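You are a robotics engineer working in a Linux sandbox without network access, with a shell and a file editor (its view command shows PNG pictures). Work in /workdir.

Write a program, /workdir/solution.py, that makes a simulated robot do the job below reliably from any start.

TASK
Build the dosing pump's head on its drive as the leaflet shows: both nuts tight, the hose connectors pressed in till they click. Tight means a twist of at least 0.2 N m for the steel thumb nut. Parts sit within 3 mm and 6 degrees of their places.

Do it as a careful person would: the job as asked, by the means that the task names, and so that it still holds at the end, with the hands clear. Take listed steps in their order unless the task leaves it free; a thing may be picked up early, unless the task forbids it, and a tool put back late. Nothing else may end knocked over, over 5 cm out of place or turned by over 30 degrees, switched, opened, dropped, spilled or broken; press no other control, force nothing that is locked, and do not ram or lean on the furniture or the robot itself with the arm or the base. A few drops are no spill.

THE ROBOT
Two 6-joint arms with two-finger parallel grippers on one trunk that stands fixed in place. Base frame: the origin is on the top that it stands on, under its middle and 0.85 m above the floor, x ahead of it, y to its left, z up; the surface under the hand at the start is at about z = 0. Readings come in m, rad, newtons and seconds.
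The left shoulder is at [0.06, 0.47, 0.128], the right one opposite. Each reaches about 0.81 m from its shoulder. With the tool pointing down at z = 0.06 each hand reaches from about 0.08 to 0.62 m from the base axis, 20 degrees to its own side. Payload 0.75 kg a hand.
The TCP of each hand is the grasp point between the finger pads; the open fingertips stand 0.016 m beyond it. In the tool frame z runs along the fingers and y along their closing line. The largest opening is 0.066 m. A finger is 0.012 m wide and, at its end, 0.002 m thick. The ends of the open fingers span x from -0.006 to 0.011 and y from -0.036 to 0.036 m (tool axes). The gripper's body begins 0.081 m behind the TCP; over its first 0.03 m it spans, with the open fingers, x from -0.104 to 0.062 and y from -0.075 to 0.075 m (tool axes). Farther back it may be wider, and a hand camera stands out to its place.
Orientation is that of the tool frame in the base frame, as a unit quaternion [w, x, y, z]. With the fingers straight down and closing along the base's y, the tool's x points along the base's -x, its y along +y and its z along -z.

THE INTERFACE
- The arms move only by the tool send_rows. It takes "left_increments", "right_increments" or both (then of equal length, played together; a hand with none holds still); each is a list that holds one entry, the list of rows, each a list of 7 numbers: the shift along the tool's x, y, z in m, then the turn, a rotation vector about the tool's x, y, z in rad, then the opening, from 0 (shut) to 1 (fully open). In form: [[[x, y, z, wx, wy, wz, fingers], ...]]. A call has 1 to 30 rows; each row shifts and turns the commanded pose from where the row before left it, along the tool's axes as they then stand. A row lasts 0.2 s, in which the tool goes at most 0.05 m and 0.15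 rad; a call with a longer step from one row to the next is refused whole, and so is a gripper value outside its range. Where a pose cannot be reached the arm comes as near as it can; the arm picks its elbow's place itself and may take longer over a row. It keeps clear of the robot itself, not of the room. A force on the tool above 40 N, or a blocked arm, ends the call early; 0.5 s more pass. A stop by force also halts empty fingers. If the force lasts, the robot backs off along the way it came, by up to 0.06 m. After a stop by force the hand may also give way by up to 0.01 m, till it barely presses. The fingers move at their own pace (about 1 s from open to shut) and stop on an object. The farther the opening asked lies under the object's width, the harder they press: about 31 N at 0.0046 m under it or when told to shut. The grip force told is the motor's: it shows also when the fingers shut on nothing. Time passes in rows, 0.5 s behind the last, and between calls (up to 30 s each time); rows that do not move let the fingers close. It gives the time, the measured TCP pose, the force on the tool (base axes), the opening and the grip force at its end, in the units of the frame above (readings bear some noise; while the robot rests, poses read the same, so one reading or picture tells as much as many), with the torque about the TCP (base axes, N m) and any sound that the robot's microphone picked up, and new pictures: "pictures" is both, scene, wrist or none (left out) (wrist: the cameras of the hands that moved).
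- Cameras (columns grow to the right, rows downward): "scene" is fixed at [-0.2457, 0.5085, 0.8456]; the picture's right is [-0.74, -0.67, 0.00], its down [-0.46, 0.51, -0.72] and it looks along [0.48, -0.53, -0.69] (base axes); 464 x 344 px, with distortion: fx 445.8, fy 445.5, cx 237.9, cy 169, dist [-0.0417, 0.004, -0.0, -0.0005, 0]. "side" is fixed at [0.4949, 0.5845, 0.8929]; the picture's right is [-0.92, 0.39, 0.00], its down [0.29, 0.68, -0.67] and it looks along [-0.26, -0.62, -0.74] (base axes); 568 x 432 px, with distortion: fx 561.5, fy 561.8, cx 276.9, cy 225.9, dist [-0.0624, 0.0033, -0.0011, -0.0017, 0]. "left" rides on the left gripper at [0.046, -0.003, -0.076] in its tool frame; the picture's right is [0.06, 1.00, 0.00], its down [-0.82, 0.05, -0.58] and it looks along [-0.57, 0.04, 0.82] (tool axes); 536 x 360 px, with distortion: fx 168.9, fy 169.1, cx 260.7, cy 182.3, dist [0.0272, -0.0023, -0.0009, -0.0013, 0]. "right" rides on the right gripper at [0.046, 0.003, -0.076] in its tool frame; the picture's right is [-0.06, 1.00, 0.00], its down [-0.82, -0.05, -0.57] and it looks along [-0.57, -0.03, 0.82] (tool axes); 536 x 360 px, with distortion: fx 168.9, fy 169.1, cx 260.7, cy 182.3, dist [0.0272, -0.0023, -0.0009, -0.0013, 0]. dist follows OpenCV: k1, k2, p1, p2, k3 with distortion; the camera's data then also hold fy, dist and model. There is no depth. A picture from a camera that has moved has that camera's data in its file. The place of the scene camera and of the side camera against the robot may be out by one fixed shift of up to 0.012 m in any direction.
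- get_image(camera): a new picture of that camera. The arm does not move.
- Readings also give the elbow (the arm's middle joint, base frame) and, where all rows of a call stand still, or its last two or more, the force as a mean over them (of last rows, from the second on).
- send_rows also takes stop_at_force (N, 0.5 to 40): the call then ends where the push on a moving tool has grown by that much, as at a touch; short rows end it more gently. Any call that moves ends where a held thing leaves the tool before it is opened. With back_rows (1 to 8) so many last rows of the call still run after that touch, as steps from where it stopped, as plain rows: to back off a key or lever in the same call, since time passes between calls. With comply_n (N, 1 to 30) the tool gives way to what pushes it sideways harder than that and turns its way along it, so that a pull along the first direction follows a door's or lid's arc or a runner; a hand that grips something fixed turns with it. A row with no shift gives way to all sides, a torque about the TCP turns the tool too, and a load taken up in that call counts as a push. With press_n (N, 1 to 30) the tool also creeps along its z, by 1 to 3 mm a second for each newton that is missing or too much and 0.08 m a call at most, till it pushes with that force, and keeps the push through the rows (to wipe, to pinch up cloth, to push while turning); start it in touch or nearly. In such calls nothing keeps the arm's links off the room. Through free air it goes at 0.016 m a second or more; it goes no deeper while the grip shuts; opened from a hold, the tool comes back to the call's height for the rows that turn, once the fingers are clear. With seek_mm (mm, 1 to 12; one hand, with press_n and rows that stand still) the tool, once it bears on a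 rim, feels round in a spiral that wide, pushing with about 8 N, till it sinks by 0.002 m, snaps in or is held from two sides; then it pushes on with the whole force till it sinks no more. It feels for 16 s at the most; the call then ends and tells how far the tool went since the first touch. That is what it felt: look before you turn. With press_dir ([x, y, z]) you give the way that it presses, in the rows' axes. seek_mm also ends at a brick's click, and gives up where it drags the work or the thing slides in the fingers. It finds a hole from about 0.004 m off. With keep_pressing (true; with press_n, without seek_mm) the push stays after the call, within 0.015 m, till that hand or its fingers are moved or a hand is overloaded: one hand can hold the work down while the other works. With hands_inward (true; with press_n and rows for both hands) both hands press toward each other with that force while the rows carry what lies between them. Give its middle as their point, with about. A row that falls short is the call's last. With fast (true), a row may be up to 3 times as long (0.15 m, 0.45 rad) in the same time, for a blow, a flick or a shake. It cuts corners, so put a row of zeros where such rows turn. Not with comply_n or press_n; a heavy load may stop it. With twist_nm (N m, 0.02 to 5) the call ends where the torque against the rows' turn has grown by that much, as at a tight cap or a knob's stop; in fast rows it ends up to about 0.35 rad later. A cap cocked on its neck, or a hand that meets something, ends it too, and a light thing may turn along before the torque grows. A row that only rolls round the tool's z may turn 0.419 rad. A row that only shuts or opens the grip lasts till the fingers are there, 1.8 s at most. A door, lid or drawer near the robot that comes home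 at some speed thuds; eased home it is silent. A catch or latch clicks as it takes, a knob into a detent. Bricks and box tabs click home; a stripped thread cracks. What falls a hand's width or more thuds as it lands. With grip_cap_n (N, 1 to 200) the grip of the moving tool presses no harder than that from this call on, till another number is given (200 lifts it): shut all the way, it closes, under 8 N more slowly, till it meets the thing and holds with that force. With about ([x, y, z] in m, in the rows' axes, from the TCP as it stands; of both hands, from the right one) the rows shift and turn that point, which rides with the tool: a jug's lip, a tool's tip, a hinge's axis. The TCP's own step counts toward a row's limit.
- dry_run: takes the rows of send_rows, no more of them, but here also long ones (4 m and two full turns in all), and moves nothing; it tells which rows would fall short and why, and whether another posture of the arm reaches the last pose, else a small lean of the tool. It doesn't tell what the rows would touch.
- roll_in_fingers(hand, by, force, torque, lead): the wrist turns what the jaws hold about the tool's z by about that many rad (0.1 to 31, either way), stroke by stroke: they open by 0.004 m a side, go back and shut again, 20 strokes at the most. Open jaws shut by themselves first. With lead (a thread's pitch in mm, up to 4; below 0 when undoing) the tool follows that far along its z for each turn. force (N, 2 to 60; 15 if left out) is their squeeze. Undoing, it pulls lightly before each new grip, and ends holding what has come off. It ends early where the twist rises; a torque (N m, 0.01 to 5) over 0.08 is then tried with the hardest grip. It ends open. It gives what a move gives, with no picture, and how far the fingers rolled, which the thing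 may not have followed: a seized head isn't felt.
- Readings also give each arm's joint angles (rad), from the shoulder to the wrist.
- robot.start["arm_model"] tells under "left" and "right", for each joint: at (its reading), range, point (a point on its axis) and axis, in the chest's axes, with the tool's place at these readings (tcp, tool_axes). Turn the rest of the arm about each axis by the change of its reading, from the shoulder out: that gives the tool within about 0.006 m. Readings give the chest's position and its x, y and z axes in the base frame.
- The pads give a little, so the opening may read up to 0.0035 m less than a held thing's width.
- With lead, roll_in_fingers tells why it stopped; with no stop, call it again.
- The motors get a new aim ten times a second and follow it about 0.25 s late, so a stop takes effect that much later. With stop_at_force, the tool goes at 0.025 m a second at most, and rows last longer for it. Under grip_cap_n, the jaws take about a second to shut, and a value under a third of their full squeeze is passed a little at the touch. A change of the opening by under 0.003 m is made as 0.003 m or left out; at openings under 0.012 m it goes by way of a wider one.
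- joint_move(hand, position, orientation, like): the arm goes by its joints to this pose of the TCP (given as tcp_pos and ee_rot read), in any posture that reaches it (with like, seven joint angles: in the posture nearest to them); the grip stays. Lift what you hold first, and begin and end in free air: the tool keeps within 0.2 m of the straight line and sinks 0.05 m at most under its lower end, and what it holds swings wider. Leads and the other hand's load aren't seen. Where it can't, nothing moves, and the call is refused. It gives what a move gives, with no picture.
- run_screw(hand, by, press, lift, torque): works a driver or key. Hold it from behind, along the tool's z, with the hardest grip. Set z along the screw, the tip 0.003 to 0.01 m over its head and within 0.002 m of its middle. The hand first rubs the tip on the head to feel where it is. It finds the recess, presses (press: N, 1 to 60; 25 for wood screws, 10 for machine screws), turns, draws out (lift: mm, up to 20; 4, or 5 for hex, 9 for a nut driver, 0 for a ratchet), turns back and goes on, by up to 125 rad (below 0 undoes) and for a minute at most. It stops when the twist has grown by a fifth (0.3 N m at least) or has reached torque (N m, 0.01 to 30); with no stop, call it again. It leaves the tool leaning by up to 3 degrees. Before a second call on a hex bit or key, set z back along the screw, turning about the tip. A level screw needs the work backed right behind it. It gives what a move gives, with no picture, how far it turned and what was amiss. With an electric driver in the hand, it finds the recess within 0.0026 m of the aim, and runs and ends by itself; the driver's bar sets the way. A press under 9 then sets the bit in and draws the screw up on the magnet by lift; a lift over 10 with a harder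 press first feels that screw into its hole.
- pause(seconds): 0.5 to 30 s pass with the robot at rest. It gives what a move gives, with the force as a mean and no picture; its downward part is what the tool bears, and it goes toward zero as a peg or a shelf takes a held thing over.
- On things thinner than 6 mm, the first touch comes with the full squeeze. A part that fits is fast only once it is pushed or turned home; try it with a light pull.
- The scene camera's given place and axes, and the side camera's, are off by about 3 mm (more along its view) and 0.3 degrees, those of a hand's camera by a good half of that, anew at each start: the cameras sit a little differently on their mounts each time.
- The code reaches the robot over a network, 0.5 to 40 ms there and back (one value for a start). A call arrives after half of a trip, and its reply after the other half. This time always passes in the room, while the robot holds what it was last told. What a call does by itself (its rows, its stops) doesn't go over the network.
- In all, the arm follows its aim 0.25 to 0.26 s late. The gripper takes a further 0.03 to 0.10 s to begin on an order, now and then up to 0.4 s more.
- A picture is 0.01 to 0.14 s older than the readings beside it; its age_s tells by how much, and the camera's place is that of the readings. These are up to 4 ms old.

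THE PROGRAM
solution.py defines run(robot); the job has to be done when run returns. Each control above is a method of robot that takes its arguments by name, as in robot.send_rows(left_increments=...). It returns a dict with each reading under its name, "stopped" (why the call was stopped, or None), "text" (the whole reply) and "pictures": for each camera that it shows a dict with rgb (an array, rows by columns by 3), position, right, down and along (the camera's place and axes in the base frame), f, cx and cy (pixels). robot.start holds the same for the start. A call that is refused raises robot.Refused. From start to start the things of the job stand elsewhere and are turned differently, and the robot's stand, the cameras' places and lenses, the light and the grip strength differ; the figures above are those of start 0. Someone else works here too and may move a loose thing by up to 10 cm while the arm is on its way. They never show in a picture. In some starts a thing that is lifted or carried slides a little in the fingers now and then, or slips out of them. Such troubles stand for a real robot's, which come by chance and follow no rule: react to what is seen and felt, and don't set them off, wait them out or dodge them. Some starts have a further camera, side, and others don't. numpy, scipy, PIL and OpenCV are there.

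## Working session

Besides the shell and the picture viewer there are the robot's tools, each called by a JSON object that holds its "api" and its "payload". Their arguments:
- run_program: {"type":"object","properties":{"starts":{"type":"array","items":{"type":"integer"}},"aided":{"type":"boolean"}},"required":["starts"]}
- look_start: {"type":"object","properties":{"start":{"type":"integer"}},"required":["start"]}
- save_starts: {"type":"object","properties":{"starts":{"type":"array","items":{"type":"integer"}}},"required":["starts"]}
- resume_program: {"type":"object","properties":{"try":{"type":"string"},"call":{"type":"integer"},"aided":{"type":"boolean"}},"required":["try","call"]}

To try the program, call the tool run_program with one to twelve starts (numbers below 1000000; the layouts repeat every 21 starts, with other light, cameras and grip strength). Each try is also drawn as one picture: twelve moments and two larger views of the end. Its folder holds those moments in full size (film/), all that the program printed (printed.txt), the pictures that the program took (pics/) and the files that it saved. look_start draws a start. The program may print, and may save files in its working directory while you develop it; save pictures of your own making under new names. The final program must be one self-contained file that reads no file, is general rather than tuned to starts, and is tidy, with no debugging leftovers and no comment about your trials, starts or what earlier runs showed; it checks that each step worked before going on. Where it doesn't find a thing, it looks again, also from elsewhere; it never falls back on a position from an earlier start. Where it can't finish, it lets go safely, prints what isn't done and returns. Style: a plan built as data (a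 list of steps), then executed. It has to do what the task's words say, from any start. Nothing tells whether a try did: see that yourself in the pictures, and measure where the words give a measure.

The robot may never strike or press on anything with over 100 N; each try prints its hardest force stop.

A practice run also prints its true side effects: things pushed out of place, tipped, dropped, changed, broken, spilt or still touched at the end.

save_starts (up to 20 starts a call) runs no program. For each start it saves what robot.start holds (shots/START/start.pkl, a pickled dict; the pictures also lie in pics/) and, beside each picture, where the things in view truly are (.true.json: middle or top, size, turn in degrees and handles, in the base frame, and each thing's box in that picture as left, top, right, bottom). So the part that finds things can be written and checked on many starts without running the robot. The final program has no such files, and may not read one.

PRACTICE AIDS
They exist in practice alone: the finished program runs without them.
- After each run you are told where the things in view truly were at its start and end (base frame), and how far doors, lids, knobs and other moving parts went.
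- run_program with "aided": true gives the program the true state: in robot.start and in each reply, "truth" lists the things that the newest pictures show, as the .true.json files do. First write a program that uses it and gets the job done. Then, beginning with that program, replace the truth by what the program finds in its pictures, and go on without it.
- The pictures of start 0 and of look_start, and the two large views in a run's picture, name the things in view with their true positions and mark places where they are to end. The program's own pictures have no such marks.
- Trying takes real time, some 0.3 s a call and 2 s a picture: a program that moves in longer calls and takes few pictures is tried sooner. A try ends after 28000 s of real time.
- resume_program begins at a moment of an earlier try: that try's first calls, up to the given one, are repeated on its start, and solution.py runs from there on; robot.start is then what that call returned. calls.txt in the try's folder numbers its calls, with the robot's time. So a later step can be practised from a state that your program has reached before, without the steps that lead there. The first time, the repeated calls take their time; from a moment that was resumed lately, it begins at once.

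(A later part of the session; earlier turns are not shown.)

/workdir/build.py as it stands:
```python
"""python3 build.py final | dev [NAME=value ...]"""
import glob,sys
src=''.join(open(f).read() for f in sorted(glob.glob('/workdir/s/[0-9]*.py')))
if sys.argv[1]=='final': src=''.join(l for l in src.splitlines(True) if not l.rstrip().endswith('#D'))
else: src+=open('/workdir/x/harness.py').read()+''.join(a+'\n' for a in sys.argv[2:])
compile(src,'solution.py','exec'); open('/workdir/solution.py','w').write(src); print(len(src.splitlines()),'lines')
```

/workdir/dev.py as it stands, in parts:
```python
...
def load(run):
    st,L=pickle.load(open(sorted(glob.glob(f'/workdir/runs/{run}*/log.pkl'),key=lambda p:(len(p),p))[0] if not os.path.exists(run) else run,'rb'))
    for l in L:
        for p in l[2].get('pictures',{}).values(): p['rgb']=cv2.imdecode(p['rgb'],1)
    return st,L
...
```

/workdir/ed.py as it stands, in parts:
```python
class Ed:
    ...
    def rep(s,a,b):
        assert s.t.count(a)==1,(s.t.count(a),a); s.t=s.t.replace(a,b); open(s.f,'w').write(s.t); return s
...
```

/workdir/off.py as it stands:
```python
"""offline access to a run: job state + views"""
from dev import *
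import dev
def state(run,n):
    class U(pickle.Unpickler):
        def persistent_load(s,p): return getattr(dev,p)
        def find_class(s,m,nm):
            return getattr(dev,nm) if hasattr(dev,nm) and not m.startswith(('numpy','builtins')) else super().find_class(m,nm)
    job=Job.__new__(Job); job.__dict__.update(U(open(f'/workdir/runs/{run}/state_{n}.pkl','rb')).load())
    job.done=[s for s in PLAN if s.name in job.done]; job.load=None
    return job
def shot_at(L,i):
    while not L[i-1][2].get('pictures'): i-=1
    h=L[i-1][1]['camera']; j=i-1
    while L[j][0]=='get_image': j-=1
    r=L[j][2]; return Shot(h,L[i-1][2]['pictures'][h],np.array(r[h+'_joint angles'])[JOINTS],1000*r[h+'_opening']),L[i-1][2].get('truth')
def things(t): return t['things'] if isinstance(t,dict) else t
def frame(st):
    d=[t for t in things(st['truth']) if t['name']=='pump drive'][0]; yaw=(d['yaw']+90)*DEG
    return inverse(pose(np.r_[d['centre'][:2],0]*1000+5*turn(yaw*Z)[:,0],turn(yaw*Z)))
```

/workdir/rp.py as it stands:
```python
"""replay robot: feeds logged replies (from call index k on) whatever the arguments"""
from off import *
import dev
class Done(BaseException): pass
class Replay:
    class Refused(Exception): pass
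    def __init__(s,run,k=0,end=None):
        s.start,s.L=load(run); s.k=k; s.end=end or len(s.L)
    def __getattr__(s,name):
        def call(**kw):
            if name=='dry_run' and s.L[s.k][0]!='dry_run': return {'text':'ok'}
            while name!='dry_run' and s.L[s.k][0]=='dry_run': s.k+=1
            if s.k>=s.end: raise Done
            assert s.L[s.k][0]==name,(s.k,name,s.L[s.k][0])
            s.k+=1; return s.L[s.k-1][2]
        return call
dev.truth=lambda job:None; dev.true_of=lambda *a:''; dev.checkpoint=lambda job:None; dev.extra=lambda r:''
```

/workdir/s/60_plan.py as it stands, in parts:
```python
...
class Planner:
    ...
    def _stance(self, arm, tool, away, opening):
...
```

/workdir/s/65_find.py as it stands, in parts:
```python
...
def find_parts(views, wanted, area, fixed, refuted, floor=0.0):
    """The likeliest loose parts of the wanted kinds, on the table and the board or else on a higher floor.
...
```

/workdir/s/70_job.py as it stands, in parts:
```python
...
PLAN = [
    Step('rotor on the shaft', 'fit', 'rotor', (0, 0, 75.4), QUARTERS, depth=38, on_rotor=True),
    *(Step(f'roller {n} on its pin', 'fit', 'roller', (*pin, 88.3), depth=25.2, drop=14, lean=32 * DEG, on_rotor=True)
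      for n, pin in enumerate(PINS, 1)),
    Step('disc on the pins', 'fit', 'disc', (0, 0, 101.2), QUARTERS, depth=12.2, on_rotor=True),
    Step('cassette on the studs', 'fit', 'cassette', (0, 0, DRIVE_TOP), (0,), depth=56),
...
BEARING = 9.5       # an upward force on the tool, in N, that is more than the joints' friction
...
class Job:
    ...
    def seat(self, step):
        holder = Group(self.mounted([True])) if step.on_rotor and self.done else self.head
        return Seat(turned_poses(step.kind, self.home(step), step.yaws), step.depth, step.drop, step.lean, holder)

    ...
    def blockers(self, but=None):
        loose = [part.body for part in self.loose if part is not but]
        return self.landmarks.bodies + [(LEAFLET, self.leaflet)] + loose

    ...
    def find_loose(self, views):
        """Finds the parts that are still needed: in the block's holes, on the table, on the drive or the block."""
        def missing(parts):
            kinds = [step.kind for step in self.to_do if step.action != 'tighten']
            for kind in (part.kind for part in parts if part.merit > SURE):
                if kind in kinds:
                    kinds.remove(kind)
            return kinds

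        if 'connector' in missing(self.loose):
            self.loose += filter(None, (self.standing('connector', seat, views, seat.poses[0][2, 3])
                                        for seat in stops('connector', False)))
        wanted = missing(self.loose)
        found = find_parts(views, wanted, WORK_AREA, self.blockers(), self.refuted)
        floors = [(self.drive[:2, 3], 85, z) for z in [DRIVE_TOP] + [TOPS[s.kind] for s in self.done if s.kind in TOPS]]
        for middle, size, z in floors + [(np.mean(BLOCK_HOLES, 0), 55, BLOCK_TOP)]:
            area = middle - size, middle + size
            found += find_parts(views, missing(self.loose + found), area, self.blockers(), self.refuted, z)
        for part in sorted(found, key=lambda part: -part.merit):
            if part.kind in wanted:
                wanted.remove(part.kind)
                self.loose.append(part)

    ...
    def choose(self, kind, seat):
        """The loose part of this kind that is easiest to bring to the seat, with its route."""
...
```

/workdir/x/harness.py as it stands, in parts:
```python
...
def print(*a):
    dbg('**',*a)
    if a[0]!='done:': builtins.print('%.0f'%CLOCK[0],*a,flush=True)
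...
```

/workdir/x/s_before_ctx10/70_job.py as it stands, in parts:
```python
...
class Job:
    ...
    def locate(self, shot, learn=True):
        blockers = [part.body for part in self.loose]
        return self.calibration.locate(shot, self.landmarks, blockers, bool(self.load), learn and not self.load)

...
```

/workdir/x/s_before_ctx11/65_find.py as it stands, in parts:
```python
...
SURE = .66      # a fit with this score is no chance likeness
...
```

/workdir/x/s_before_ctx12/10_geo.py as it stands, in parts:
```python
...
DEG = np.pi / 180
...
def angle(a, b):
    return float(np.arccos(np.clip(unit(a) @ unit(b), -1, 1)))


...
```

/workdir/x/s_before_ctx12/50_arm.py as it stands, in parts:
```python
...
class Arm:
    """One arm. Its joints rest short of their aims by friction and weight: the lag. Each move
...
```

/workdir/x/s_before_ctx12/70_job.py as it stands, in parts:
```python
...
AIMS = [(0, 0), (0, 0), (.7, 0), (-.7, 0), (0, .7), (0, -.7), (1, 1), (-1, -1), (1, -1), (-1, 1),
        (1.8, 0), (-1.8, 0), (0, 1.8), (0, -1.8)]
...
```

```bash
cd /workdir && python3 - <<'E'
from ed import Ed
e=Ed('70_job.py')
e.rep("""            area = middle - size, middle + size
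            found += find_parts(views, missing(self.loose + found), area, self.blockers(), self.refuted, z)
""","""            area, fixed = (middle - size, middle + size), self.blockers() + [p.body for p in found if p.merit > SURE]
            found += find_parts(views, missing(self.loose + found), area, fixed, self.refuted, z)
""")
E
cat > tt.py <<'E'
from rp import *
run='032_start85'; st,L=load(run)
Arm.stays_clear=lambda *a:True
for end in (1659,):
    job=state(run,12)
    idx=[i+1 for i in range(end) if L[i][0]=='get_image'][-15:]
    shots=[shot_at(L,i)[0] for i in idx]
    views=[job.calibration.locate(s,job.landmarks,learn=False) for s in shots]; job.loose=[]
    t=time.process_time(); job.find_loose([v for v in views if v.located]); print(time.process_time()-t)
    part,route=job.choose('connector',job.seat(PLAN[-1]))
    for t in route: print(t.arm.hand,t.cost,t.goal[:3,3],angle((t.goal@t.grip)[:3,2],-Z)/DEG,t.handle.width,t.handle.skew)
    print(angle((part.T@route[0].grip)[:3,2],-Z)/DEG)
E
python3 tt.py | grep -v "on seat\|connector$"; sed -n '/^def find_parts/,$p' s/65_find.py
```

```text
propped 0.68 0.94 [-109.36 -216.73   22.22] 135.97
found 0.0 connector 0.94@[-109, -217, 22]/136
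31.539163296
right 4.847088297389707 [ -10.  -190.    14.8] 29.99999999999999 13.6 0.0
right 8.103389560296703 [ -95.  -235.4   28.3] 42.0 13.6 0.0
right 4.012998444410657 [-52.09  44.92 117.3 ] 0.0 13.6 0.0
15.97165891084167
def find_parts(views, wanted, area, fixed, refuted, floor=0.0):
    """The likeliest loose parts of the wanted kinds, on the table and the board or else on a higher floor.

    Fixed bodies may hide them; at refuted parts nothing was to be had.
    """
    def merit(fit):
        doubts = sum(part.kind == kind and length(part.place - fit.T[:3, 3]) < 15 for part in refuted)
        return fit.score * min(fit.count / 80, 1) ** .3 * (fit.count > 15) - .15 * doubts

    def best_apart(fits):
        taken = []
        for fit in sorted(fits, key=merit, reverse=True):
            others = blockers + [(SHAPES[kind], other.T) for other in taken]
            core = apply(fit.T, np.array([HANDLES[kind].centre], float))
            if merit(fit) > .4 and all(shape.distance(apply(inverse(T), core)) > 2 for shape, T in others):
                taken.append(fit)
        return taken[:count]

    def fitted(starts):
        return [fit_resting(kind, T, views, blockers) for T in starts]

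    parts = []
    for kind in [kind for kind in RESTS if kind in wanted]:
        count, blockers = wanted.count(kind), fixed + [part.body for part in parts]
        edges = EdgeMap(views, LEVELS[kind] + (floor or BOARD_TOP / 2), area, blockers)
        fits = best_apart(fitted(start for T in edges.outlines(kind, 4 + 2 * count)
                                 for start in ([shifted(T, floor * Z)] if floor else resting_poses(SHAPES[kind], T))))
        sure = [fit.T[:3, 3] for fit in fits if merit(fit) > SURE + .06]
        if kind in ROUND and len(sure) < count:
            spots = [spot for spot in edges.blobs(5 if floor else 12 + count)
                     if all(length((spot - place)[:2]) > 20 for place in sure)]
            fits = best_apart(fits + fitted(pose((*spot[:2], (floor or ground(spot)) + rest.height), rest.axes(yaw))
                                            for spot in spots for rest in RESTS[kind] for yaw in rest.yaws[::2]))
        fits = best_apart(fits + fitted(fit.T @ other for fit in fits for other in LOOKALIKES.get(kind, ())))
        for doubtful in [fit for fit in fits if kind == 'connector' and merit(fit) < SURE + .06]:
            propped = max((fit_resting(kind, T, views, blockers, 3) for T in propped_poses(doubtful.T)), key=merit)
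            dbg('propped', merit(doubtful), merit(propped), propped.T[:3, 3], angle(propped.T[:3, 2], Z) / DEG)  #D
            if merit(propped) > max(merit(doubtful) + .1, SURE):
                fits = best_apart(fits + [propped])
        parts += [Part(kind, fit.T, merit(fit)) for fit in fits]
        dbg('found', floor, kind, *[f'{merit(f):.2f}@{f.T[:3, 3].round().astype(int).tolist()}/{angle(f.T[:3, 2], Z) / DEG:.0f}' for f in fits])  #D
    return parts
```

```bash
cd /workdir
python3 build.py dev SETBACKS=5
```

```text
2276 lines
```

{"api": "run_program", "payload": {"starts": [107,109,110,113,114,120,121,122,123,106,118,112], "aided": true}}

```text
start 107: the program ran to its end; ended at 824 s after 1463 calls; force stops 0; side effects: none; picture: runs/033_start107/film.png
truly, at the start (base frame, m): pump drive middle [0.325, -0.09, 0.067], turned -90.0 degrees; pump rotor middle [0.38, -0.235, 0.025], turned -90.0 degrees; pump roller middle [0.434, -0.163, 0.017], turned -44.0 degrees; pump roller middle [0.466, -0.208, 0.009], turned -37.0 degrees; pump roller middle [0.357, -0.355, 0.017], turned -176.0 degrees; pump roller middle [0.455, -0.126, 0.009], turned 95.0 degrees; rotor disc middle [0.436, -0.344, 0.012], turned 13.0 degrees; tube cassette middle [0.336, 0.206, 0.038], turned 179.0 degrees; pump cover middle [0.193, 0.035, 0.021], turned -84.0 degrees; steel thumb nut middle [0.166, -0.309, 0.008], turned -170.0 degrees; hose connector middle [0.275, -0.382, 0.015], turned -95.0 degrees; steel thumb nut middle [0.269, -0.194, 0.016], turned -180.0 degrees; hose connector middle [0.22, -0.165, 0.015], turned -124.0 degrees; water bottle cap middle [0.52, 0.49, 0.164], turned -85.0 degrees; small beaker middle [0.39, 0.495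, 0.034], turned -120.0 degrees; lab beaker middle [0.38, 0.39, 0.048], turned -70.0 degrees
truly, at the end (base frame, m): pump drive middle [0.324, -0.091, 0.067], turned -90.0 degrees; pump rotor middle [0.33, -0.09, 0.088], turned -90.0 degrees; pump roller middle [0.309, -0.091, 0.089], turned -23.0 degrees; pump roller middle [0.35, -0.09, 0.089], turned 14.0 degrees; pump roller middle [0.33, -0.07, 0.089], turned -112.0 degrees; pump roller middle [0.33, -0.111, 0.089], turned 22.0 degrees; rotor disc middle [0.33, -0.09, 0.102], turned 0.0 degrees; tube cassette middle [0.322, -0.091, 0.1], turned -90.0 degrees; pump cover middle [0.329, -0.09, 0.122], turned -91.0 degrees; steel thumb nut middle [0.33, -0.042, 0.123], turned 94.0 degrees; hose connector middle [0.278, -0.137, 0.117], turned 128.0 degrees; steel thumb nut middle [0.329, -0.14, 0.123], turned 117.0 degrees; hose connector middle [0.278, -0.045, 0.117], turned 23.0 degrees; tube stopper middle [0.22, 0.459, 0.107], turned -96.0 degrees; tube stopper middle [0.222, 0.483, 0.107], turned -90.0 degrees; tube stopper middle [0.223, 0.51, 0.107], turned -89.0 degrees
sim 824 real 2121 in calls 1705 pictures 243 cpu 153

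start 109: the program ran to its end; ended at 827 s after 1254 calls; force stops 0; side effects: none; picture: runs/033_start109/film.png
truly, at the start (base frame, m): pump drive middle [0.325, -0.09, 0.067], turned -90.0 degrees; pump rotor middle [0.408, -0.218, 0.025], turned 14.0 degrees; pump roller middle [0.352, -0.312, 0.017], turned -118.0 degrees; pump roller middle [0.465, -0.059, 0.009], turned 25.0 degrees; pump roller middle [0.32, -0.199, 0.017], turned -160.0 degrees; pump roller middle [0.317, -0.379, 0.017], turned -136.0 degrees; rotor disc middle [0.412, -0.318, 0.013], turned 85.0 degrees; tube cassette middle [0.393, 0.135, 0.038], turned -62.0 degrees; pump cover middle [0.187, 0.14, 0.021], turned 60.0 degrees; steel thumb nut middle [0.165, -0.189, 0.008], turned 145.0 degrees; hose connector middle [0.274, -0.366, 0.015], turned -4.0 degrees; steel thumb nut middle [0.177, -0.031, 0.011], turned 126.0 degrees; hose connector middle [0.271, -0.322, 0.015], turned 25.0 degrees; water bottle cap middle [0.52, 0.49, 0.164], turned -85.0 degrees; small beaker middle [0.39, 0.495, 0.034], turned -120.0 degrees; lab beaker middle [0.38, 0.39, 0.048], turned -70.0 degrees
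truly, at the end (base frame, m): pump drive middle [0.324, -0.092, 0.067], turned -91.0 degrees; pump rotor middle [0.329, -0.092, 0.088], turned 0.0 degrees; pump roller middle [0.329, -0.072, 0.089], turned -114.0 degrees; pump roller middle [0.329, -0.113, 0.089], turned 68.0 degrees; pump roller middle [0.308, -0.092, 0.089], turned 130.0 degrees; pump roller middle [0.349, -0.092, 0.089], turned -157.0 degrees; rotor disc middle [0.329, -0.092, 0.102], turned 91.0 degrees; tube cassette middle [0.321, -0.092, 0.1], turned -91.0 degrees; pump cover middle [0.33, -0.092, 0.122], turned 90.0 degrees; steel thumb nut middle [0.329, -0.141, 0.123], turned 86.0 degrees; hose connector middle [0.277, -0.046, 0.117], turned 37.0 degrees; steel thumb nut middle [0.33, -0.043, 0.123], turned 41.0 degrees; hose connector middle [0.276, -0.138, 0.117], turned 113.0 degrees; tube stopper middle [0.221, 0.457, 0.107], turned -93.0 degrees; tube stopper middle [0.222, 0.481, 0.107], turned -90.0 degrees; tube stopper middle [0.223, 0.508, 0.107], turned -90.0 degrees
sim 827 real 2025 in calls 1633 pictures 233 cpu 134

start 110: the program ran to its end; ended at 1144 s after 2350 calls; force stops 0; side effects: none; picture: runs/033_start110/film.png
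truly, at the start (base frame, m): pump drive middle [0.311, -0.076, 0.067], turned -91.0 degrees; pump rotor middle [0.364, -0.221, 0.025], turned -91.0 degrees; pump roller middle [0.41, -0.009, 0.017], turned -144.0 degrees; pump roller middle [0.418, -0.155, 0.017], turned -103.0 degrees; pump roller middle [0.455, -0.282, 0.009], turned -49.0 degrees; pump roller middle [0.429, -0.207, 0.007], turned 75.0 degrees; rotor disc middle [0.319, -0.304, 0.013], turned -163.0 degrees; tube cassette middle [0.376, 0.127, 0.038], turned -108.0 degrees; pump cover middle [0.187, 0.161, 0.021], turned 104.0 degrees; steel thumb nut middle [0.181, -0.19, 0.016], turned -85.0 degrees; hose connector middle [0.1, -0.267, 0.007], turned 162.0 degrees; steel thumb nut middle [0.336, -0.466, 0.008], turned -35.0 degrees; hose connector middle [0.131, -0.27, 0.007], turned -49.0 degrees; water bottle cap middle [0.52, 0.49, 0.164], turned -85.0 degrees; small beaker middle [0.39, 0.495, 0.034], turned -120.0 degrees; lab beaker middle [0.38, 0.39, 0.048], turned -70.0 degrees
truly, at the end (base frame, m): pump drive middle [0.311, -0.077, 0.067], turned -92.0 degrees; pump rotor middle [0.316, -0.077, 0.088], turned -93.0 degrees; pump roller middle [0.295, -0.076, 0.089], turned -161.0 degrees; pump roller middle [0.336, -0.079, 0.089], turned -90.0 degrees; pump roller middle [0.317, -0.057, 0.089], turned -30.0 degrees; pump roller middle [0.315, -0.098, 0.089], turned 155.0 degrees; rotor disc middle [0.316, -0.077, 0.102], turned 177.0 degrees; tube cassette middle [0.308, -0.077, 0.1], turned -91.0 degrees; pump cover middle [0.316, -0.078, 0.122], turned 89.0 degrees; steel thumb nut middle [0.317, -0.028, 0.123], turned -157.0 degrees; hose connector middle [0.265, -0.03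, 0.117], turned 127.0 degrees; steel thumb nut middle [0.315, -0.126, 0.123], turned -63.0 degrees; hose connector middle [0.263, -0.122, 0.117], turned 1.0 degrees; tube stopper middle [0.22, 0.457, 0.107], turned -95.0 degrees; tube stopper middle [0.222, 0.481, 0.107], turned -90.0 degrees; tube stopper middle [0.224, 0.508, 0.107], turned -89.0 degrees
201 setback: the roller is not where it was
410 setback: the right arm was stopped (stopped in row 4 (right hand): the held thing left the tool; the commanded pose is now the measured one)
sim 1144 real 2725 in calls 2111 pictures 292 cpu 330

start 113: the program ran to its end; ended at 883 s after 1418 calls; force stops 0; side effects: none; picture: runs/033_start113/film.png
truly, at the start (base frame, m): pump drive middle [0.314, -0.085, 0.067], turned -88.0 degrees; pump rotor middle [0.49, -0.287, 0.017], turned 92.0 degrees; pump roller middle [0.407, -0.101, 0.017], turned 10.0 degrees; pump roller middle [0.323, -0.233, 0.017], turned 3.0 degrees; pump roller middle [0.46, -0.209, 0.009], turned 50.0 degrees; pump roller middle [0.465, -0.146, 0.009], turned 117.0 degrees; rotor disc middle [0.371, -0.343, 0.013], turned 6.0 degrees; tube cassette middle [0.33, 0.167, 0.038], turned 105.0 degrees; pump cover middle [0.215, 0.112, 0.021], turned -88.0 degrees; steel thumb nut middle [0.175, -0.332, 0.012], turned -45.0 degrees; hose connector middle [0.182, -0.184, 0.015], turned -172.0 degrees; steel thumb nut middle [0.196, -0.018, 0.016], turned 48.0 degrees; hose connector middle [0.188, -0.115, 0.015], turned 130.0 degrees; water bottle cap middle [0.52, 0.49, 0.164], turned -85.0 degrees; small beaker middle [0.39, 0.495, 0.034], turned -120.0 degrees; lab beaker middle [0.38, 0.39, 0.048], turned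 -70.0 degrees
truly, at the end (base frame, m): pump drive middle [0.316, -0.09, 0.067], turned -91.0 degrees; pump rotor middle [0.321, -0.09, 0.088], turned 91.0 degrees; pump roller middle [0.341, -0.089, 0.089], turned 15.0 degrees; pump roller middle [0.321, -0.07, 0.089], turned 22.0 degrees; pump roller middle [0.321, -0.111, 0.089], turned 48.0 degrees; pump roller middle [0.301, -0.09, 0.089], turned 63.0 degrees; rotor disc middle [0.321, -0.09, 0.102], turned 1.0 degrees; tube cassette middle [0.313, -0.09, 0.1], turned -91.0 degrees; pump cover middle [0.321, -0.091, 0.122], turned -91.0 degrees; steel thumb nut middle [0.322, -0.041, 0.123], turned 162.0 degrees; hose connector middle [0.268, -0.136, 0.117], turned -63.0 degrees; steel thumb nut middle [0.32, -0.139, 0.123], turned 25.0 degrees; hose connector middle [0.269, -0.044, 0.117], turned 32.0 degrees; lab beaker middle [0.38, 0.39, 0.048], turned -70.0 degrees; sample tube middle [0.222, 0.455, 0.055], turned -93.0 degrees; blank tube middle [0.222, 0.377, 0.055], turned -90.0 degrees
sim 883 real 2171 in calls 1736 pictures 245 cpu 161

start 114: the program ran to its end; ended at 904 s after 1746 calls; force stops 0; side effects: none; picture: runs/033_start114/film.png
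truly, at the start (base frame, m): pump drive middle [0.325, -0.09, 0.067], turned -90.0 degrees; pump rotor middle [0.486, -0.367, 0.017], turned -171.0 degrees; pump roller middle [0.387, -0.196, 0.017], turned 125.0 degrees; pump roller middle [0.487, -0.306, 0.009], turned 89.0 degrees; pump roller middle [0.302, -0.227, 0.017], turned 35.0 degrees; pump roller middle [0.466, -0.138, 0.009], turned -16.0 degrees; rotor disc middle [0.389, -0.251, 0.013], turned -1.0 degrees; tube cassette middle [0.396, 0.116, 0.038], turned -85.0 degrees; pump cover middle [0.251, 0.057, 0.021], turned 17.0 degrees; steel thumb nut middle [0.162, -0.129, 0.008], turned 24.0 degrees; hose connector middle [0.234, -0.032, 0.015], turned 82.0 degrees; steel thumb nut middle [0.223, -0.078, 0.016], turned -3.0 degrees; hose connector middle [0.188, -0.212, 0.015], turned 159.0 degrees; water bottle cap middle [0.52, 0.49, 0.164], turned -85.0 degrees; small beaker middle [0.39, 0.495, 0.034], turned -120.0 degrees; lab beaker middle [0.38, 0.39, 0.048], turned -70.0 degrees
truly, at the end (base frame, m): pump drive middle [0.325, -0.091, 0.067], turned -90.0 degrees; pump rotor middle [0.33, -0.091, 0.088], turned 176.0 degrees; pump roller middle [0.328, -0.111, 0.089], turned 95.0 degrees; pump roller middle [0.35, -0.092, 0.089], turned 21.0 degrees; pump roller middle [0.31, -0.089, 0.089], turned -118.0 degrees; rotor disc middle [0.33, -0.091, 0.102], turned -3.0 degrees; tube cassette middle [0.322, -0.091, 0.1], turned -90.0 degrees; pump cover middle [0.33, -0.09, 0.122], turned 89.0 degrees; steel thumb nut middle [0.329, -0.14, 0.123], turned 8.0 degrees; hose connector middle [0.278, -0.044, 0.117], turned 21.0 degrees; steel thumb nut middle [0.33, -0.042, 0.123], turned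 26.0 degrees; hose connector middle [0.277, -0.136, 0.117], turned 19.0 degrees; tube stopper middle [0.221, 0.457, 0.107], turned -93.0 degrees; tube stopper middle [0.222, 0.481, 0.107], turned -90.0 degrees; tube stopper middle [0.222, 0.507, 0.107], turned -90.0 degrees; water bottle cap middle [0.52, 0.49, 0.164], turned -85.0 degrees
sim 904 real 2272 in calls 1829 pictures 242 cpu 171

start 120: the program ran to its end; ended at 797 s after 1422 calls; force stops 0; side effects: none; picture: runs/033_start120/film.png
truly, at the start (base frame, m): pump drive middle [0.325, -0.09, 0.067], turned -90.0 degrees; pump rotor middle [0.38, -0.235, 0.025], turned -90.0 degrees; pump roller middle [0.481, -0.287, 0.009], turned 167.0 degrees; pump roller middle [0.455, -0.076, 0.009], turned -31.0 degrees; pump roller middle [0.36, -0.369, 0.017], turned -132.0 degrees; pump roller middle [0.307, -0.359, 0.017], turned -90.0 degrees; rotor disc middle [0.391, -0.311, 0.013], turned 170.0 degrees; tube cassette middle [0.303, 0.212, 0.038], turned -110.0 degrees; pump cover middle [0.176, 0.024, 0.02], turned -113.0 degrees; steel thumb nut middle [0.168, -0.135, 0.008], turned 102.0 degrees; hose connector middle [0.412, -0.417, 0.007], turned 178.0 degrees; steel thumb nut middle [0.271, -0.433, 0.008], turned -79.0 degrees; hose connector middle [0.203, -0.274, 0.015], turned -99.0 degrees; water bottle cap middle [0.52, 0.49, 0.164], turned -85.0 degrees; small beaker middle [0.39, 0.495, 0.034], turned -120.0 degrees; lab beaker middle [0.38, 0.39, 0.048], turned -70.0 degrees
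truly, at the end (base frame, m): pump drive middle [0.325, -0.093, 0.067], turned -91.0 degrees; pump rotor middle [0.33, -0.093, 0.088], turned -89.0 degrees; pump roller middle [0.33, -0.113, 0.089], turned -179.0 degrees; pump roller middle [0.309, -0.093, 0.089], turned -23.0 degrees; pump roller middle [0.35, -0.093, 0.089], turned -132.0 degrees; pump roller middle [0.329, -0.072, 0.089], turned -69.0 degrees; rotor disc middle [0.33, -0.093, 0.102], turned -180.0 degrees; tube cassette middle [0.321, -0.093, 0.1], turned -91.0 degrees; pump cover middle [0.33, -0.093, 0.122], turned -91.0 degrees; steel thumb nut middle [0.329, -0.142, 0.123], turned 24.0 degrees; hose connector middle [0.278, -0.046, 0.117], turned 144.0 degrees; steel thumb nut middle [0.33, -0.044, 0.123], turned -116.0 degrees; hose connector middle [0.277, -0.138, 0.117], turned 144.0 degrees; lab beaker middle [0.38, 0.39, 0.048], turned -70.0 degrees; small beaker middle [0.39, 0.495, 0.034], turned -120.0 degrees; blank tube middle [0.222, 0.377, 0.055], turned -90.0 degrees
sim 798 real 2045 in calls 1645 pictures 244 cpu 145

start 121: the program ran to its end; ended at 1007 s after 2255 calls; force stops 0; side effects: none; picture: runs/033_start121/film.png
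truly, at the start (base frame, m): pump drive middle [0.331, -0.085, 0.067], turned -91.0 degrees; pump rotor middle [0.417, -0.236, 0.025], turned 145.0 degrees; pump roller middle [0.309, -0.188, 0.017], turned -151.0 degrees; pump roller middle [0.338, -0.32, 0.017], turned 142.0 degrees; pump roller middle [0.436, -0.072, 0.017], turned 95.0 degrees; pump roller middle [0.326, -0.359, 0.017], turned 84.0 degrees; rotor disc middle [0.425, -0.352, 0.013], turned 42.0 degrees; tube cassette middle [0.38, 0.194, 0.038], turned -73.0 degrees; pump cover middle [0.287, 0.045, 0.021], turned -2.0 degrees; steel thumb nut middle [0.165, -0.174, 0.008], turned -63.0 degrees; hose connector middle [0.163, -0.223, 0.007], turned 69.0 degrees; steel thumb nut middle [0.195, -0.358, 0.016], turned 132.0 degrees; hose connector middle [0.196, -0.121, 0.015], turned 126.0 degrees; water bottle cap middle [0.52, 0.49, 0.164], turned -85.0 degrees; small beaker middle [0.39, 0.495, 0.034], turned -120.0 degrees; lab beaker middle [0.38, 0.39, 0.048], turned -70.0 degrees
truly, at the end (base frame, m): pump drive middle [0.33, -0.086, 0.067], turned -91.0 degrees; pump rotor middle [0.335, -0.086, 0.088], turned -178.0 degrees; pump roller middle [0.336, -0.106, 0.089], turned -163.0 degrees; pump roller middle [0.314, -0.087, 0.089], turned 109.0 degrees; pump roller middle [0.355, -0.085, 0.089], turned 79.0 degrees; rotor disc middle [0.335, -0.086, 0.102], turned 92.0 degrees; tube cassette middle [0.327, -0.086, 0.1], turned -91.0 degrees; pump cover middle [0.335, -0.086, 0.122], turned -91.0 degrees; steel thumb nut middle [0.336, -0.037, 0.123], turned -79.0 degrees; hose connector middle [0.283, -0.04, 0.117], turned 57.0 degrees; steel thumb nut middle [0.334, -0.135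, 0.123], turned 83.0 degrees; hose connector middle [0.282, -0.132, 0.117], turned 37.0 degrees; tube stopper middle [0.221, 0.457, 0.107], turned -94.0 degrees; tube stopper middle [0.222, 0.482, 0.107], turned -90.0 degrees; tube stopper middle [0.222, 0.508, 0.107], turned -90.0 degrees; glass test tube middle [0.247, 0.428, 0.055], turned -90.0 degrees
66 setback: the rotor is not where it was
sim 1008 real 2596 in calls 2076 pictures 316 cpu 232

start 122: the program ran to its end; ended at 875 s after 1927 calls; force stops 0; side effects: none; picture: runs/033_start122/film.png
truly, at the start (base frame, m): pump drive middle [0.315, -0.076, 0.067], turned -90.0 degrees; pump rotor middle [0.489, -0.36, 0.017], turned 14.0 degrees; pump roller middle [0.414, -0.241, 0.017], turned -95.0 degrees; pump roller middle [0.452, 0.046, 0.009], turned -163.0 degrees; pump roller middle [0.304, -0.212, 0.017], turned -17.0 degrees; pump roller middle [0.375, -0.186, 0.017], turned 20.0 degrees; rotor disc middle [0.336, -0.358, 0.013], turned -138.0 degrees; tube cassette middle [0.387, 0.161, 0.038], turned -76.0 degrees; pump cover middle [0.159, -0.044, 0.019], turned 63.0 degrees; steel thumb nut middle [0.198, -0.31, 0.016], turned 156.0 degrees; hose connector middle [0.255, -0.235, 0.015], turned -41.0 degrees; steel thumb nut middle [0.239, -0.384, 0.016], turned 93.0 degrees; hose connector middle [0.215, -0.154, 0.015], turned -176.0 degrees; water bottle cap middle [0.52, 0.49, 0.164], turned -85.0 degrees; small beaker middle [0.39, 0.495, 0.034], turned -120.0 degrees; lab beaker middle [0.38, 0.39, 0.048], turned -70.0 degrees
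truly, at the end (base frame, m): pump drive middle [0.316, -0.081, 0.067], turned -93.0 degrees; pump rotor middle [0.321, -0.081, 0.088], turned -6.0 degrees; pump roller middle [0.319, -0.101, 0.089], turned -77.0 degrees; pump roller middle [0.323, -0.06, 0.089], turned -160.0 degrees; pump roller middle [0.342, -0.083, 0.089], turned -74.0 degrees; rotor disc middle [0.321, -0.081, 0.102], turned -97.0 degrees; tube cassette middle [0.313, -0.081, 0.1], turned -93.0 degrees; pump cover middle [0.321, -0.081, 0.122], turned 87.0 degrees; steel thumb nut middle [0.324, -0.032, 0.123], turned 76.0 degrees; hose connector middle [0.267, -0.125, 0.117], turned -53.0 degrees; steel thumb nut middle [0.319, -0.13, 0.123], turned 60.0 degrees; hose connector middle [0.271, -0.033, 0.117], turned 17.0 degrees; tube stopper middle [0.221, 0.457, 0.107], turned -94.0 degrees; water bottle cap middle [0.52, 0.49, 0.164], turned -85.0 degrees; lab beaker middle [0.38, 0.39, 0.048], turned -70.0 degrees; blank tube middle [0.222, 0.377, 0.055], turned -90.0 degrees
sim 875 real 2291 in calls 1803 pictures 268 cpu 192

start 123: the program ran to its end; ended at 1017 s after 1985 calls; force stops 0; side effects: none; picture: runs/033_start123/film.png
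truly, at the start (base frame, m): pump drive middle [0.325, -0.09, 0.067], turned -90.0 degrees; pump rotor middle [0.38, -0.235, 0.025], turned -90.0 degrees; pump roller middle [0.419, -0.13, 0.017], turned 49.0 degrees; pump roller middle [0.47, -0.232, 0.009], turned -34.0 degrees; pump roller middle [0.321, -0.349, 0.017], turned 59.0 degrees; pump roller middle [0.459, -0.354, 0.009], turned 160.0 degrees; rotor disc middle [0.38, -0.33, 0.013], turned -90.0 degrees; tube cassette middle [0.384, 0.211, 0.038], turned -144.0 degrees; pump cover middle [0.223, 0.068, 0.021], turned -178.0 degrees; steel thumb nut middle [0.171, -0.17, 0.013], turned 90.0 degrees; hose connector middle [0.213, -0.252, 0.015], turned -152.0 degrees; steel thumb nut middle [0.225, -0.125, 0.016], turned -2.0 degrees; hose connector middle [0.254, -0.256, 0.015], turned 71.0 degrees; water bottle cap middle [0.52, 0.49, 0.164], turned -85.0 degrees; small beaker middle [0.39, 0.495, 0.034], turned -120.0 degrees; lab beaker middle [0.38, 0.39, 0.048], turned -70.0 degrees
truly, at the end (base frame, m): pump drive middle [0.325, -0.09, 0.067], turned -90.0 degrees; pump rotor middle [0.33, -0.09, 0.088], turned -91.0 degrees; pump roller middle [0.309, -0.089, 0.089], turned -110.0 degrees; pump roller middle [0.33, -0.07, 0.089], turned -77.0 degrees; pump roller middle [0.35, -0.091, 0.089], turned 68.0 degrees; pump roller middle [0.329, -0.11, 0.089], turned -118.0 degrees; rotor disc middle [0.329, -0.09, 0.102], turned -91.0 degrees; tube cassette middle [0.322, -0.09, 0.1], turned -90.0 degrees; pump cover middle [0.33, -0.09, 0.122], turned 91.0 degrees; steel thumb nut middle [0.329, -0.041, 0.123], turned 68.0 degrees; hose connector middle [0.278, -0.136, 0.117], turned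 -52.0 degrees; steel thumb nut middle [0.33, -0.139, 0.123], turned 11.0 degrees; hose connector middle [0.277, -0.044, 0.117], turned 25.0 degrees; tube stopper middle [0.219, 0.459, 0.107], turned -97.0 degrees; tube stopper middle [0.222, 0.483, 0.107], turned -90.0 degrees; water bottle cap middle [0.52, 0.49, 0.164], turned -85.0 degrees
sim 1017 real 2437 in calls 1954 pictures 296 cpu 195

start 106: the program ran to its end; ended at 810 s after 1605 calls; force stops 0; side effects: none; picture: runs/033_start106/film.png
truly, at the start (base frame, m): pump drive middle [0.31, -0.068, 0.067], turned -92.0 degrees; pump rotor middle [0.378, -0.191, 0.025], turned -92.0 degrees; pump roller middle [0.451, -0.18, 0.009], turned -69.0 degrees; pump roller middle [0.455, -0.044, 0.009], turned -171.0 degrees; pump roller middle [0.395, -0.34, 0.017], turned -158.0 degrees; pump roller middle [0.467, -0.37, 0.009], turned 36.0 degrees; rotor disc middle [0.468, -0.305, 0.005], turned -4.0 degrees; tube cassette middle [0.348, 0.131, 0.038], turned -92.0 degrees; pump cover middle [0.178, 0.083, 0.021], turned 16.0 degrees; steel thumb nut middle [0.174, 0.0, 0.016], turned 125.0 degrees; hose connector middle [0.363, -0.402, 0.007], turned -153.0 degrees; steel thumb nut middle [0.286, -0.373, 0.016], turned -1.0 degrees; hose connector middle [0.245, -0.423, 0.007], turned 67.0 degrees; water bottle cap middle [0.52, 0.49, 0.164], turned -85.0 degrees; small beaker middle [0.39, 0.495, 0.034], turned -120.0 degrees; lab beaker middle [0.38, 0.39, 0.048], turned -70.0 degrees
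truly, at the end (base frame, m): pump drive middle [0.309, -0.07, 0.067], turned -92.0 degrees; pump rotor middle [0.314, -0.07, 0.088], turned -94.0 degrees; pump roller middle [0.294, -0.069, 0.089], turned -128.0 degrees; pump roller middle [0.313, -0.09, 0.089], turned -166.0 degrees; pump roller middle [0.335, -0.071, 0.089], turned -161.0 degrees; pump roller middle [0.316, -0.049, 0.089], turned 100.0 degrees; rotor disc middle [0.315, -0.07, 0.102], turned -3.0 degrees; tube cassette middle [0.306, -0.069, 0.1], turned -93.0 degrees; pump cover middle [0.314, -0.069, 0.122], turned -92.0 degrees; steel thumb nut middle [0.312, -0.119, 0.123], turned 48.0 degrees; hose connector middle [0.265, -0.021, 0.117], turned 19.0 degrees; steel thumb nut middle [0.316, -0.021, 0.123], turned -79.0 degrees; hose connector middle [0.26, -0.113, 0.117], turned -67.0 degrees; tube stopper middle [0.221, 0.457, 0.107], turned -94.0 degrees; tube stopper middle [0.222, 0.482, 0.107], turned -90.0 degrees; tube stopper middle [0.222, 0.509, 0.107], turned -89.0 degrees
sim 810 real 2068 in calls 1640 pictures 256 cpu 155

start 118: the program ran to its end; ended at 800 s after 1400 calls; force stops 0; side effects: none; picture: runs/033_start118/film.png
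truly, at the start (base frame, m): pump drive middle [0.325, -0.09, 0.067], turned -90.0 degrees; pump rotor middle [0.413, -0.237, 0.025], turned -17.0 degrees; pump roller middle [0.294, -0.316, 0.017], turned 52.0 degrees; pump roller middle [0.461, -0.004, 0.009], turned 102.0 degrees; pump roller middle [0.47, -0.32, 0.009], turned 143.0 degrees; pump roller middle [0.429, -0.144, 0.017], turned -127.0 degrees; rotor disc middle [0.391, -0.371, 0.013], turned 60.0 degrees; tube cassette middle [0.393, 0.092, 0.038], turned -89.0 degrees; pump cover middle [0.191, 0.037, 0.021], turned -4.0 degrees; steel thumb nut middle [0.267, -0.383, 0.016], turned -103.0 degrees; hose connector middle [0.285, -0.264, 0.015], turned -11.0 degrees; steel thumb nut middle [0.257, -0.441, 0.008], turned -150.0 degrees; hose connector middle [0.17, -0.171, 0.007], turned -79.0 degrees; water bottle cap middle [0.52, 0.49, 0.164], turned -85.0 degrees; small beaker middle [0.39, 0.495, 0.034], turned -120.0 degrees; lab beaker middle [0.38, 0.39, 0.048], turned -70.0 degrees
truly, at the end (base frame, m): pump drive middle [0.325, -0.091, 0.067], turned -90.0 degrees; pump rotor middle [0.33, -0.091, 0.088], turned 3.0 degrees; pump roller middle [0.309, -0.092, 0.089], turned 31.0 degrees; pump roller middle [0.329, -0.071, 0.089], turned 105.0 degrees; pump roller middle [0.331, -0.112, 0.089], turned 160.0 degrees; pump roller middle [0.35, -0.09, 0.089], turned -120.0 degrees; rotor disc middle [0.33, -0.091, 0.102], turned 93.0 degrees; tube cassette middle [0.322, -0.091, 0.1], turned -91.0 degrees; pump cover middle [0.33, -0.091, 0.122], turned -90.0 degrees; steel thumb nut middle [0.33, -0.042, 0.123], turned -122.0 degrees; hose connector middle [0.278, -0.136, 0.117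], turned 21.0 degrees; steel thumb nut middle [0.329, -0.14, 0.123], turned 178.0 degrees; hose connector middle [0.278, -0.045, 0.117], turned 145.0 degrees; lab beaker middle [0.38, 0.39, 0.048], turned -70.0 degrees; blank tube middle [0.222, 0.377, 0.055], turned -90.0 degrees; cream tube rack middle [0.235, 0.441, 0.031], turned -90.0 degrees
sim 800 real 2021 in calls 1614 pictures 226 cpu 146

start 112: the program ran to its end; ended at 865 s after 1499 calls; force stops 0; side effects: none; picture: runs/033_start112/film.png
truly, at the start (base frame, m): pump drive middle [0.325, -0.09, 0.067], turned -90.0 degrees; pump rotor middle [0.386, -0.246, 0.025], turned -1.0 degrees; pump roller middle [0.476, -0.337, 0.009], turned -118.0 degrees; pump roller middle [0.359, 0.015, 0.017], turned -149.0 degrees; pump roller middle [0.474, -0.275, 0.009], turned -141.0 degrees; pump roller middle [0.306, -0.277, 0.017], turned 102.0 degrees; rotor disc middle [0.404, -0.33, 0.013], turned -3.0 degrees; tube cassette middle [0.377, 0.154, 0.038], turned 153.0 degrees; pump cover middle [0.201, 0.197, 0.021], turned -59.0 degrees; steel thumb nut middle [0.212, -0.202, 0.016], turned 86.0 degrees; hose connector middle [0.202, -0.068, 0.015], turned 106.0 degrees; steel thumb nut middle [0.191, -0.464, 0.008], turned -32.0 degrees; hose connector middle [0.352, -0.382, 0.015], turned -64.0 degrees; water bottle cap middle [0.52, 0.49, 0.164], turned -85.0 degrees; small beaker middle [0.39, 0.495, 0.034], turned -120.0 degrees; lab beaker middle [0.38, 0.39, 0.048], turned -70.0 degrees
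truly, at the end (base frame, m): pump drive middle [0.325, -0.091, 0.067], turned -90.0 degrees; pump rotor middle [0.33, -0.09, 0.088], turned 0.0 degrees; pump roller middle [0.31, -0.09, 0.089], turned -133.0 degrees; pump roller middle [0.33, -0.07, 0.089], turned -143.0 degrees; pump roller middle [0.33, -0.111, 0.089], turned -103.0 degrees; pump roller middle [0.35, -0.09, 0.089], turned 65.0 degrees; rotor disc middle [0.33, -0.09, 0.102], turned 1.0 degrees; tube cassette middle [0.322, -0.09, 0.1], turned -89.0 degrees; pump cover middle [0.33, -0.09, 0.122], turned -89.0 degrees; steel thumb nut middle [0.33, -0.14, 0.123], turned 55.0 degrees; hose connector middle [0.277, -0.045, 0.117], turned 3.0 degrees; steel thumb nut middle [0.329, -0.042, 0.123], turned -156.0 degrees; hose connector middle [0.278, -0.137, 0.117], turned -67.0 degrees; tube stopper middle [0.222, 0.507, 0.107], turned -90.0 degrees; water bottle cap middle [0.52, 0.49, 0.164], turned -85.0 degrees; glass test tube middle [0.247, 0.428, 0.055], turned -90.0 degrees
sim 865 real 2252 in calls 1803 pictures 261 cpu 174
```

```bash
cd /workdir; python3 t34.py 033 | cut -c1-330; for r in runs/033_*; do echo $r $(grep -c "room" $r/dbg.txt) $(grep -c "tight way" $r/dbg.txt) $(grep -c "MISSED\|TILT" $r/dbg.txt) $(grep -c propped $r/dbg.txt) routes $(grep -c "== route" $r/dbg.txt); done; grep -h "MISSED\|TILT\|propped\|room" runs/033_*/dbg.txt | cut -c1-120 | head -40
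```

```text
rotor 12 taps [(1, 11), (2, 1)] | miss forces [10] | last sunk [5.2, 5.5, 6.5, 6.9, 7.0, 7.0]
roller 48 taps [(1, 46), (2, 2)] | miss forces [14, 12] | last sunk [4.0, 4.1, 4.2, 5.3, 5.4, 5.8]
disc 12 taps [(1, 10), (2, 2)] | miss forces [13, 12] | last sunk [6.5, 6.5, 6.7, 6.9, 7.0, 7.1]
cassette 12 taps [(1, 8), (2, 4)] | miss forces [5, 12, 12, -1] | last sunk [4.7, 4.7, 5.2, 6.2, 6.3, 6.7]
cover 12 taps [(1, 10), (2, 1), (3, 1)] | miss forces [10, 15, 10] | last sunk [3.9, 4.1, 5.8, 6.2, 6.5, 7.5]
nut 24 taps [(1, 23), (2, 1)] | miss forces [14] | last sunk [3.6, 4.5, 4.5, 4.5, 4.6, 4.6]
connector block 24 taps [(1, 23), (2, 1)] | miss forces [10] | last sunk [6.1, 6.2, 6.8, 7.0, 7.2, 7.3]
connector port 24 taps [(1, 15), (2, 8), (3, 1)] | miss forces [11, 11, 10, 12, 12, 11, 11, 13, 10, 14] | last sunk [2.8, 3.3, 3.3, 3.4, 3.6, 3.7]
connector port 106 [(1.39, 10.7), (2.79, 8.5)]
rotor success (sunk,force): [(-2, 7), (-2, 9), (-1, 5), (-1, 7), (-1, 7), (2, 7), (3, 7), (3, 8), (4, 6), (4, 7), (4, 8), (4, 9)]
roller success (sunk,force): [(-2, 8), (0, 4), (0, 8), (1, 4), (1, 7), (2, 5), (2, 7), (2, 9), (2, 9), (2, 9), (3, 6), (3, 7), (3, 7), (3, 7), (3, 7), (3, 7), (3, 8), (3, 8), (4, 4), (4, 6), (4, 7), (4, 7), (4, 7), (4, 8)]
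disc success (sunk,force): [(-1, 7), (1, 8), (2, 9), (3, 7), (3, 7), (3, 7), (3, 7), (3, 7), (4, 7), (4, 7), (4, 7), (4, 9)]
cassette success (sunk,force): [(-6, 6), (-5, 7), (-2, 5), (-1, 11), (0, 7), (0, 12), (1, 5), (1, 5), (1, 6), (1, 8), (1, 8), (2, 7)]
cover success (sunk,force): [(-1, 8), (-1, 10), (1, 9), (1, 9), (2, 6), (2, 8), (3, 4), (3, 6), (3, 6), (3, 8), (3, 8), (4, 4)]
nut success (sunk,force): [(-1, 5), (0, 5), (1, 6), (3, 5), (4, 4), (4, 5), (5, 5), (5, 5), (7, 5), (7, 5), (7, 5), (7, 6), (8, 5), (10, 6), (11, 5), (12, 4), (12, 5), (12, 5), (13, 5), (13, 5), (13, 5), (14, 5), (15, 4), (15, 5)]
connector block success (sunk,force): [(-2, 9), (2, 8), (2, 8), (2, 8), (2, 9), (3, 6), (3, 7), (3, 7), (3, 8), (3, 8), (3, 8), (3, 8), (3, 8), (3, 8), (3, 9), (4, 7), (4, 7), (4, 7), (4, 8), (4, 8), (4, 8), (4, 8), (4, 9), (6, 6)]
connector port success (sunk,force): [(-2, 5), (7, 3), (8, 4), (9, 4), (9, 4), (9, 4), (9, 5), (9, 5), (9, 5), (10, 3), (10, 3), (10, 4), (10, 4), (10, 5), (10, 5), (10, 5), (11, 4), (11, 5), (11, 5), (11, 5), (11, 6), (12, 5), (14, 5)]
runs/033_start106 0 0 0 0 routes 15
runs/033_start107 0 0 0 0 routes 15
runs/033_start109 0 1 0 0 routes 15
runs/033_start110 0 1 0 0 routes 20
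runs/033_start112 0 0 0 0 routes 17
runs/033_start113 0 1 0 0 routes 16
runs/033_start114 2 1 0 0 routes 16
runs/033_start118 0 2 0 0 routes 15
runs/033_start120 3 0 0 0 routes 15
runs/033_start121 0 1 0 0 routes 18
runs/033_start122 2 0 0 0 routes 16
runs/033_start123 0 1 0 0 routes 19
[1471 824]    room -1.45
[1473 826]    room -1.69
[1162 722]    room -0.09
[1164 723]    room -0.13
[1166 724]    room -0.11
[1642 795]    room -0.73
[1644 796]    room -0.56
```

```bash
cd /workdir && grep -n -B7 "setback" runs/033_start110/dbg.txt runs/033_start121/dbg.txt | cut -d/ -f2- | cut -c1-240
```

```text
033_start110/dbg.txt-113-[144 170] == state 4 call 144 cpu 74
033_start110/dbg.txt-114-[192 170] == route roller 4 on its pin [ 115.1 -130.6    8. ] [('right', np.float64(15.3), [-10.0, -135.0, 16.0], 5), ('right', np.float64(7.2), [50.0, -135.0, 16.0], 48), ('right', np.float64(3.0), [-0.0, -20.0, 88
033_start110/dbg.txt-115-[194 190]    refit 1.0 0.48/49 [-0.1  1.8 -0. ] [0.1 0.2 1.2]
033_start110/dbg.txt-116-[196 192]    refit 1.0 0.42/45 [-0.1  0.3 -0. ] [ 0.   0.  -0.2]
033_start110/dbg.txt-117-[196 192]    grip miss [-0.2 -1.  -0.1] 2.8 TRUE-est [ 0.4 -0.5 -1. ] tilt 90/90
033_start110/dbg.txt-118-[197 193]    gripped 13.9 31.3
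033_start110/dbg.txt-119-[204 201] found 0.0 roller 0.54@[-6, -132, 16]/90
033_start110/dbg.txt:120:[204 201] ** setback: the roller is not where it was
--
033_start110/dbg.txt-211-[469 405]    grip miss [-1.9  2.2  0.5] -0.8 TRUE-est [ 0.3  0.5 -0.9] tilt 0/0
033_start110/dbg.txt-212-[471 406]    refit 0.45 0.64/131 [-0.7  0.3 -0.2] [ 0.1 -0.   0. ]
033_start110/dbg.txt-213-[471 406]    grip miss [ 0.5 -1.9 -1.3] -0.1 TRUE-est [ 1.   0.2 -0.7] tilt 0/0
033_start110/dbg.txt-214-[473 407]    refit 0.59 0.62/129 [ 0.3 -0.1  0.2] [-0.   0.   0.1]
033_start110/dbg.txt-215-[473 407]    grip miss [-0.9  0.9 -1. ] -0.8 TRUE-est [ 0.7  0.4 -0.9] tilt 0/0
033_start110/dbg.txt-216-[474 408]    gripped 11.5 30.9
033_start110/dbg.txt-217-[475 410]    !! stopped in row 4 (right hand): the held thing left the tool; the commanded pose is now the measured one
033_start110/dbg.txt:218:[475 410] ** setback: the right arm was stopped (stopped in row 4 (right hand): the held thing left the tool; the commanded pose is now the measured one)
--
033_start121/dbg.txt-14-[33 34] found 0.0 connector 0.92@[-172, -140, 7]/90 0.91@[-140, -38, 15]/90
033_start121/dbg.txt-15-[33 34] found 0.0 roller 0.99@[6, -235, 16]/0 0.98@[-6, -274, 16]/0 0.97@[-25, -104, 17]/0 0.94@[100, 14, 16]/0
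033_start121/dbg.txt-16-[33 34] found 0.0 nut 0.87@[-169, -92, 8]/0 0.82@[-137, -275, 16]/0
033_start121/dbg.txt-17-[33 34] == state 0 call 33 cpu 50
033_start121/dbg.txt-18-[33 34] == route rotor on the shaft [  84.1 -150.1   12.9] [('right', np.float64(4.1), [0.0, 0.0, 75.0], 0)] dry 0
033_start121/dbg.txt-19-[35 66]    refit 1.0 0.06/100 0.02/97 0.05/99 0.04/99 [-0.9 -0.4 -0. ] [ 0.  -0.  -0.1]
033_start121/dbg.txt-20-[35 66] found 0.0 rotor
033_start121/dbg.txt:21:[35 66] ** setback: the rotor is not where it was
```

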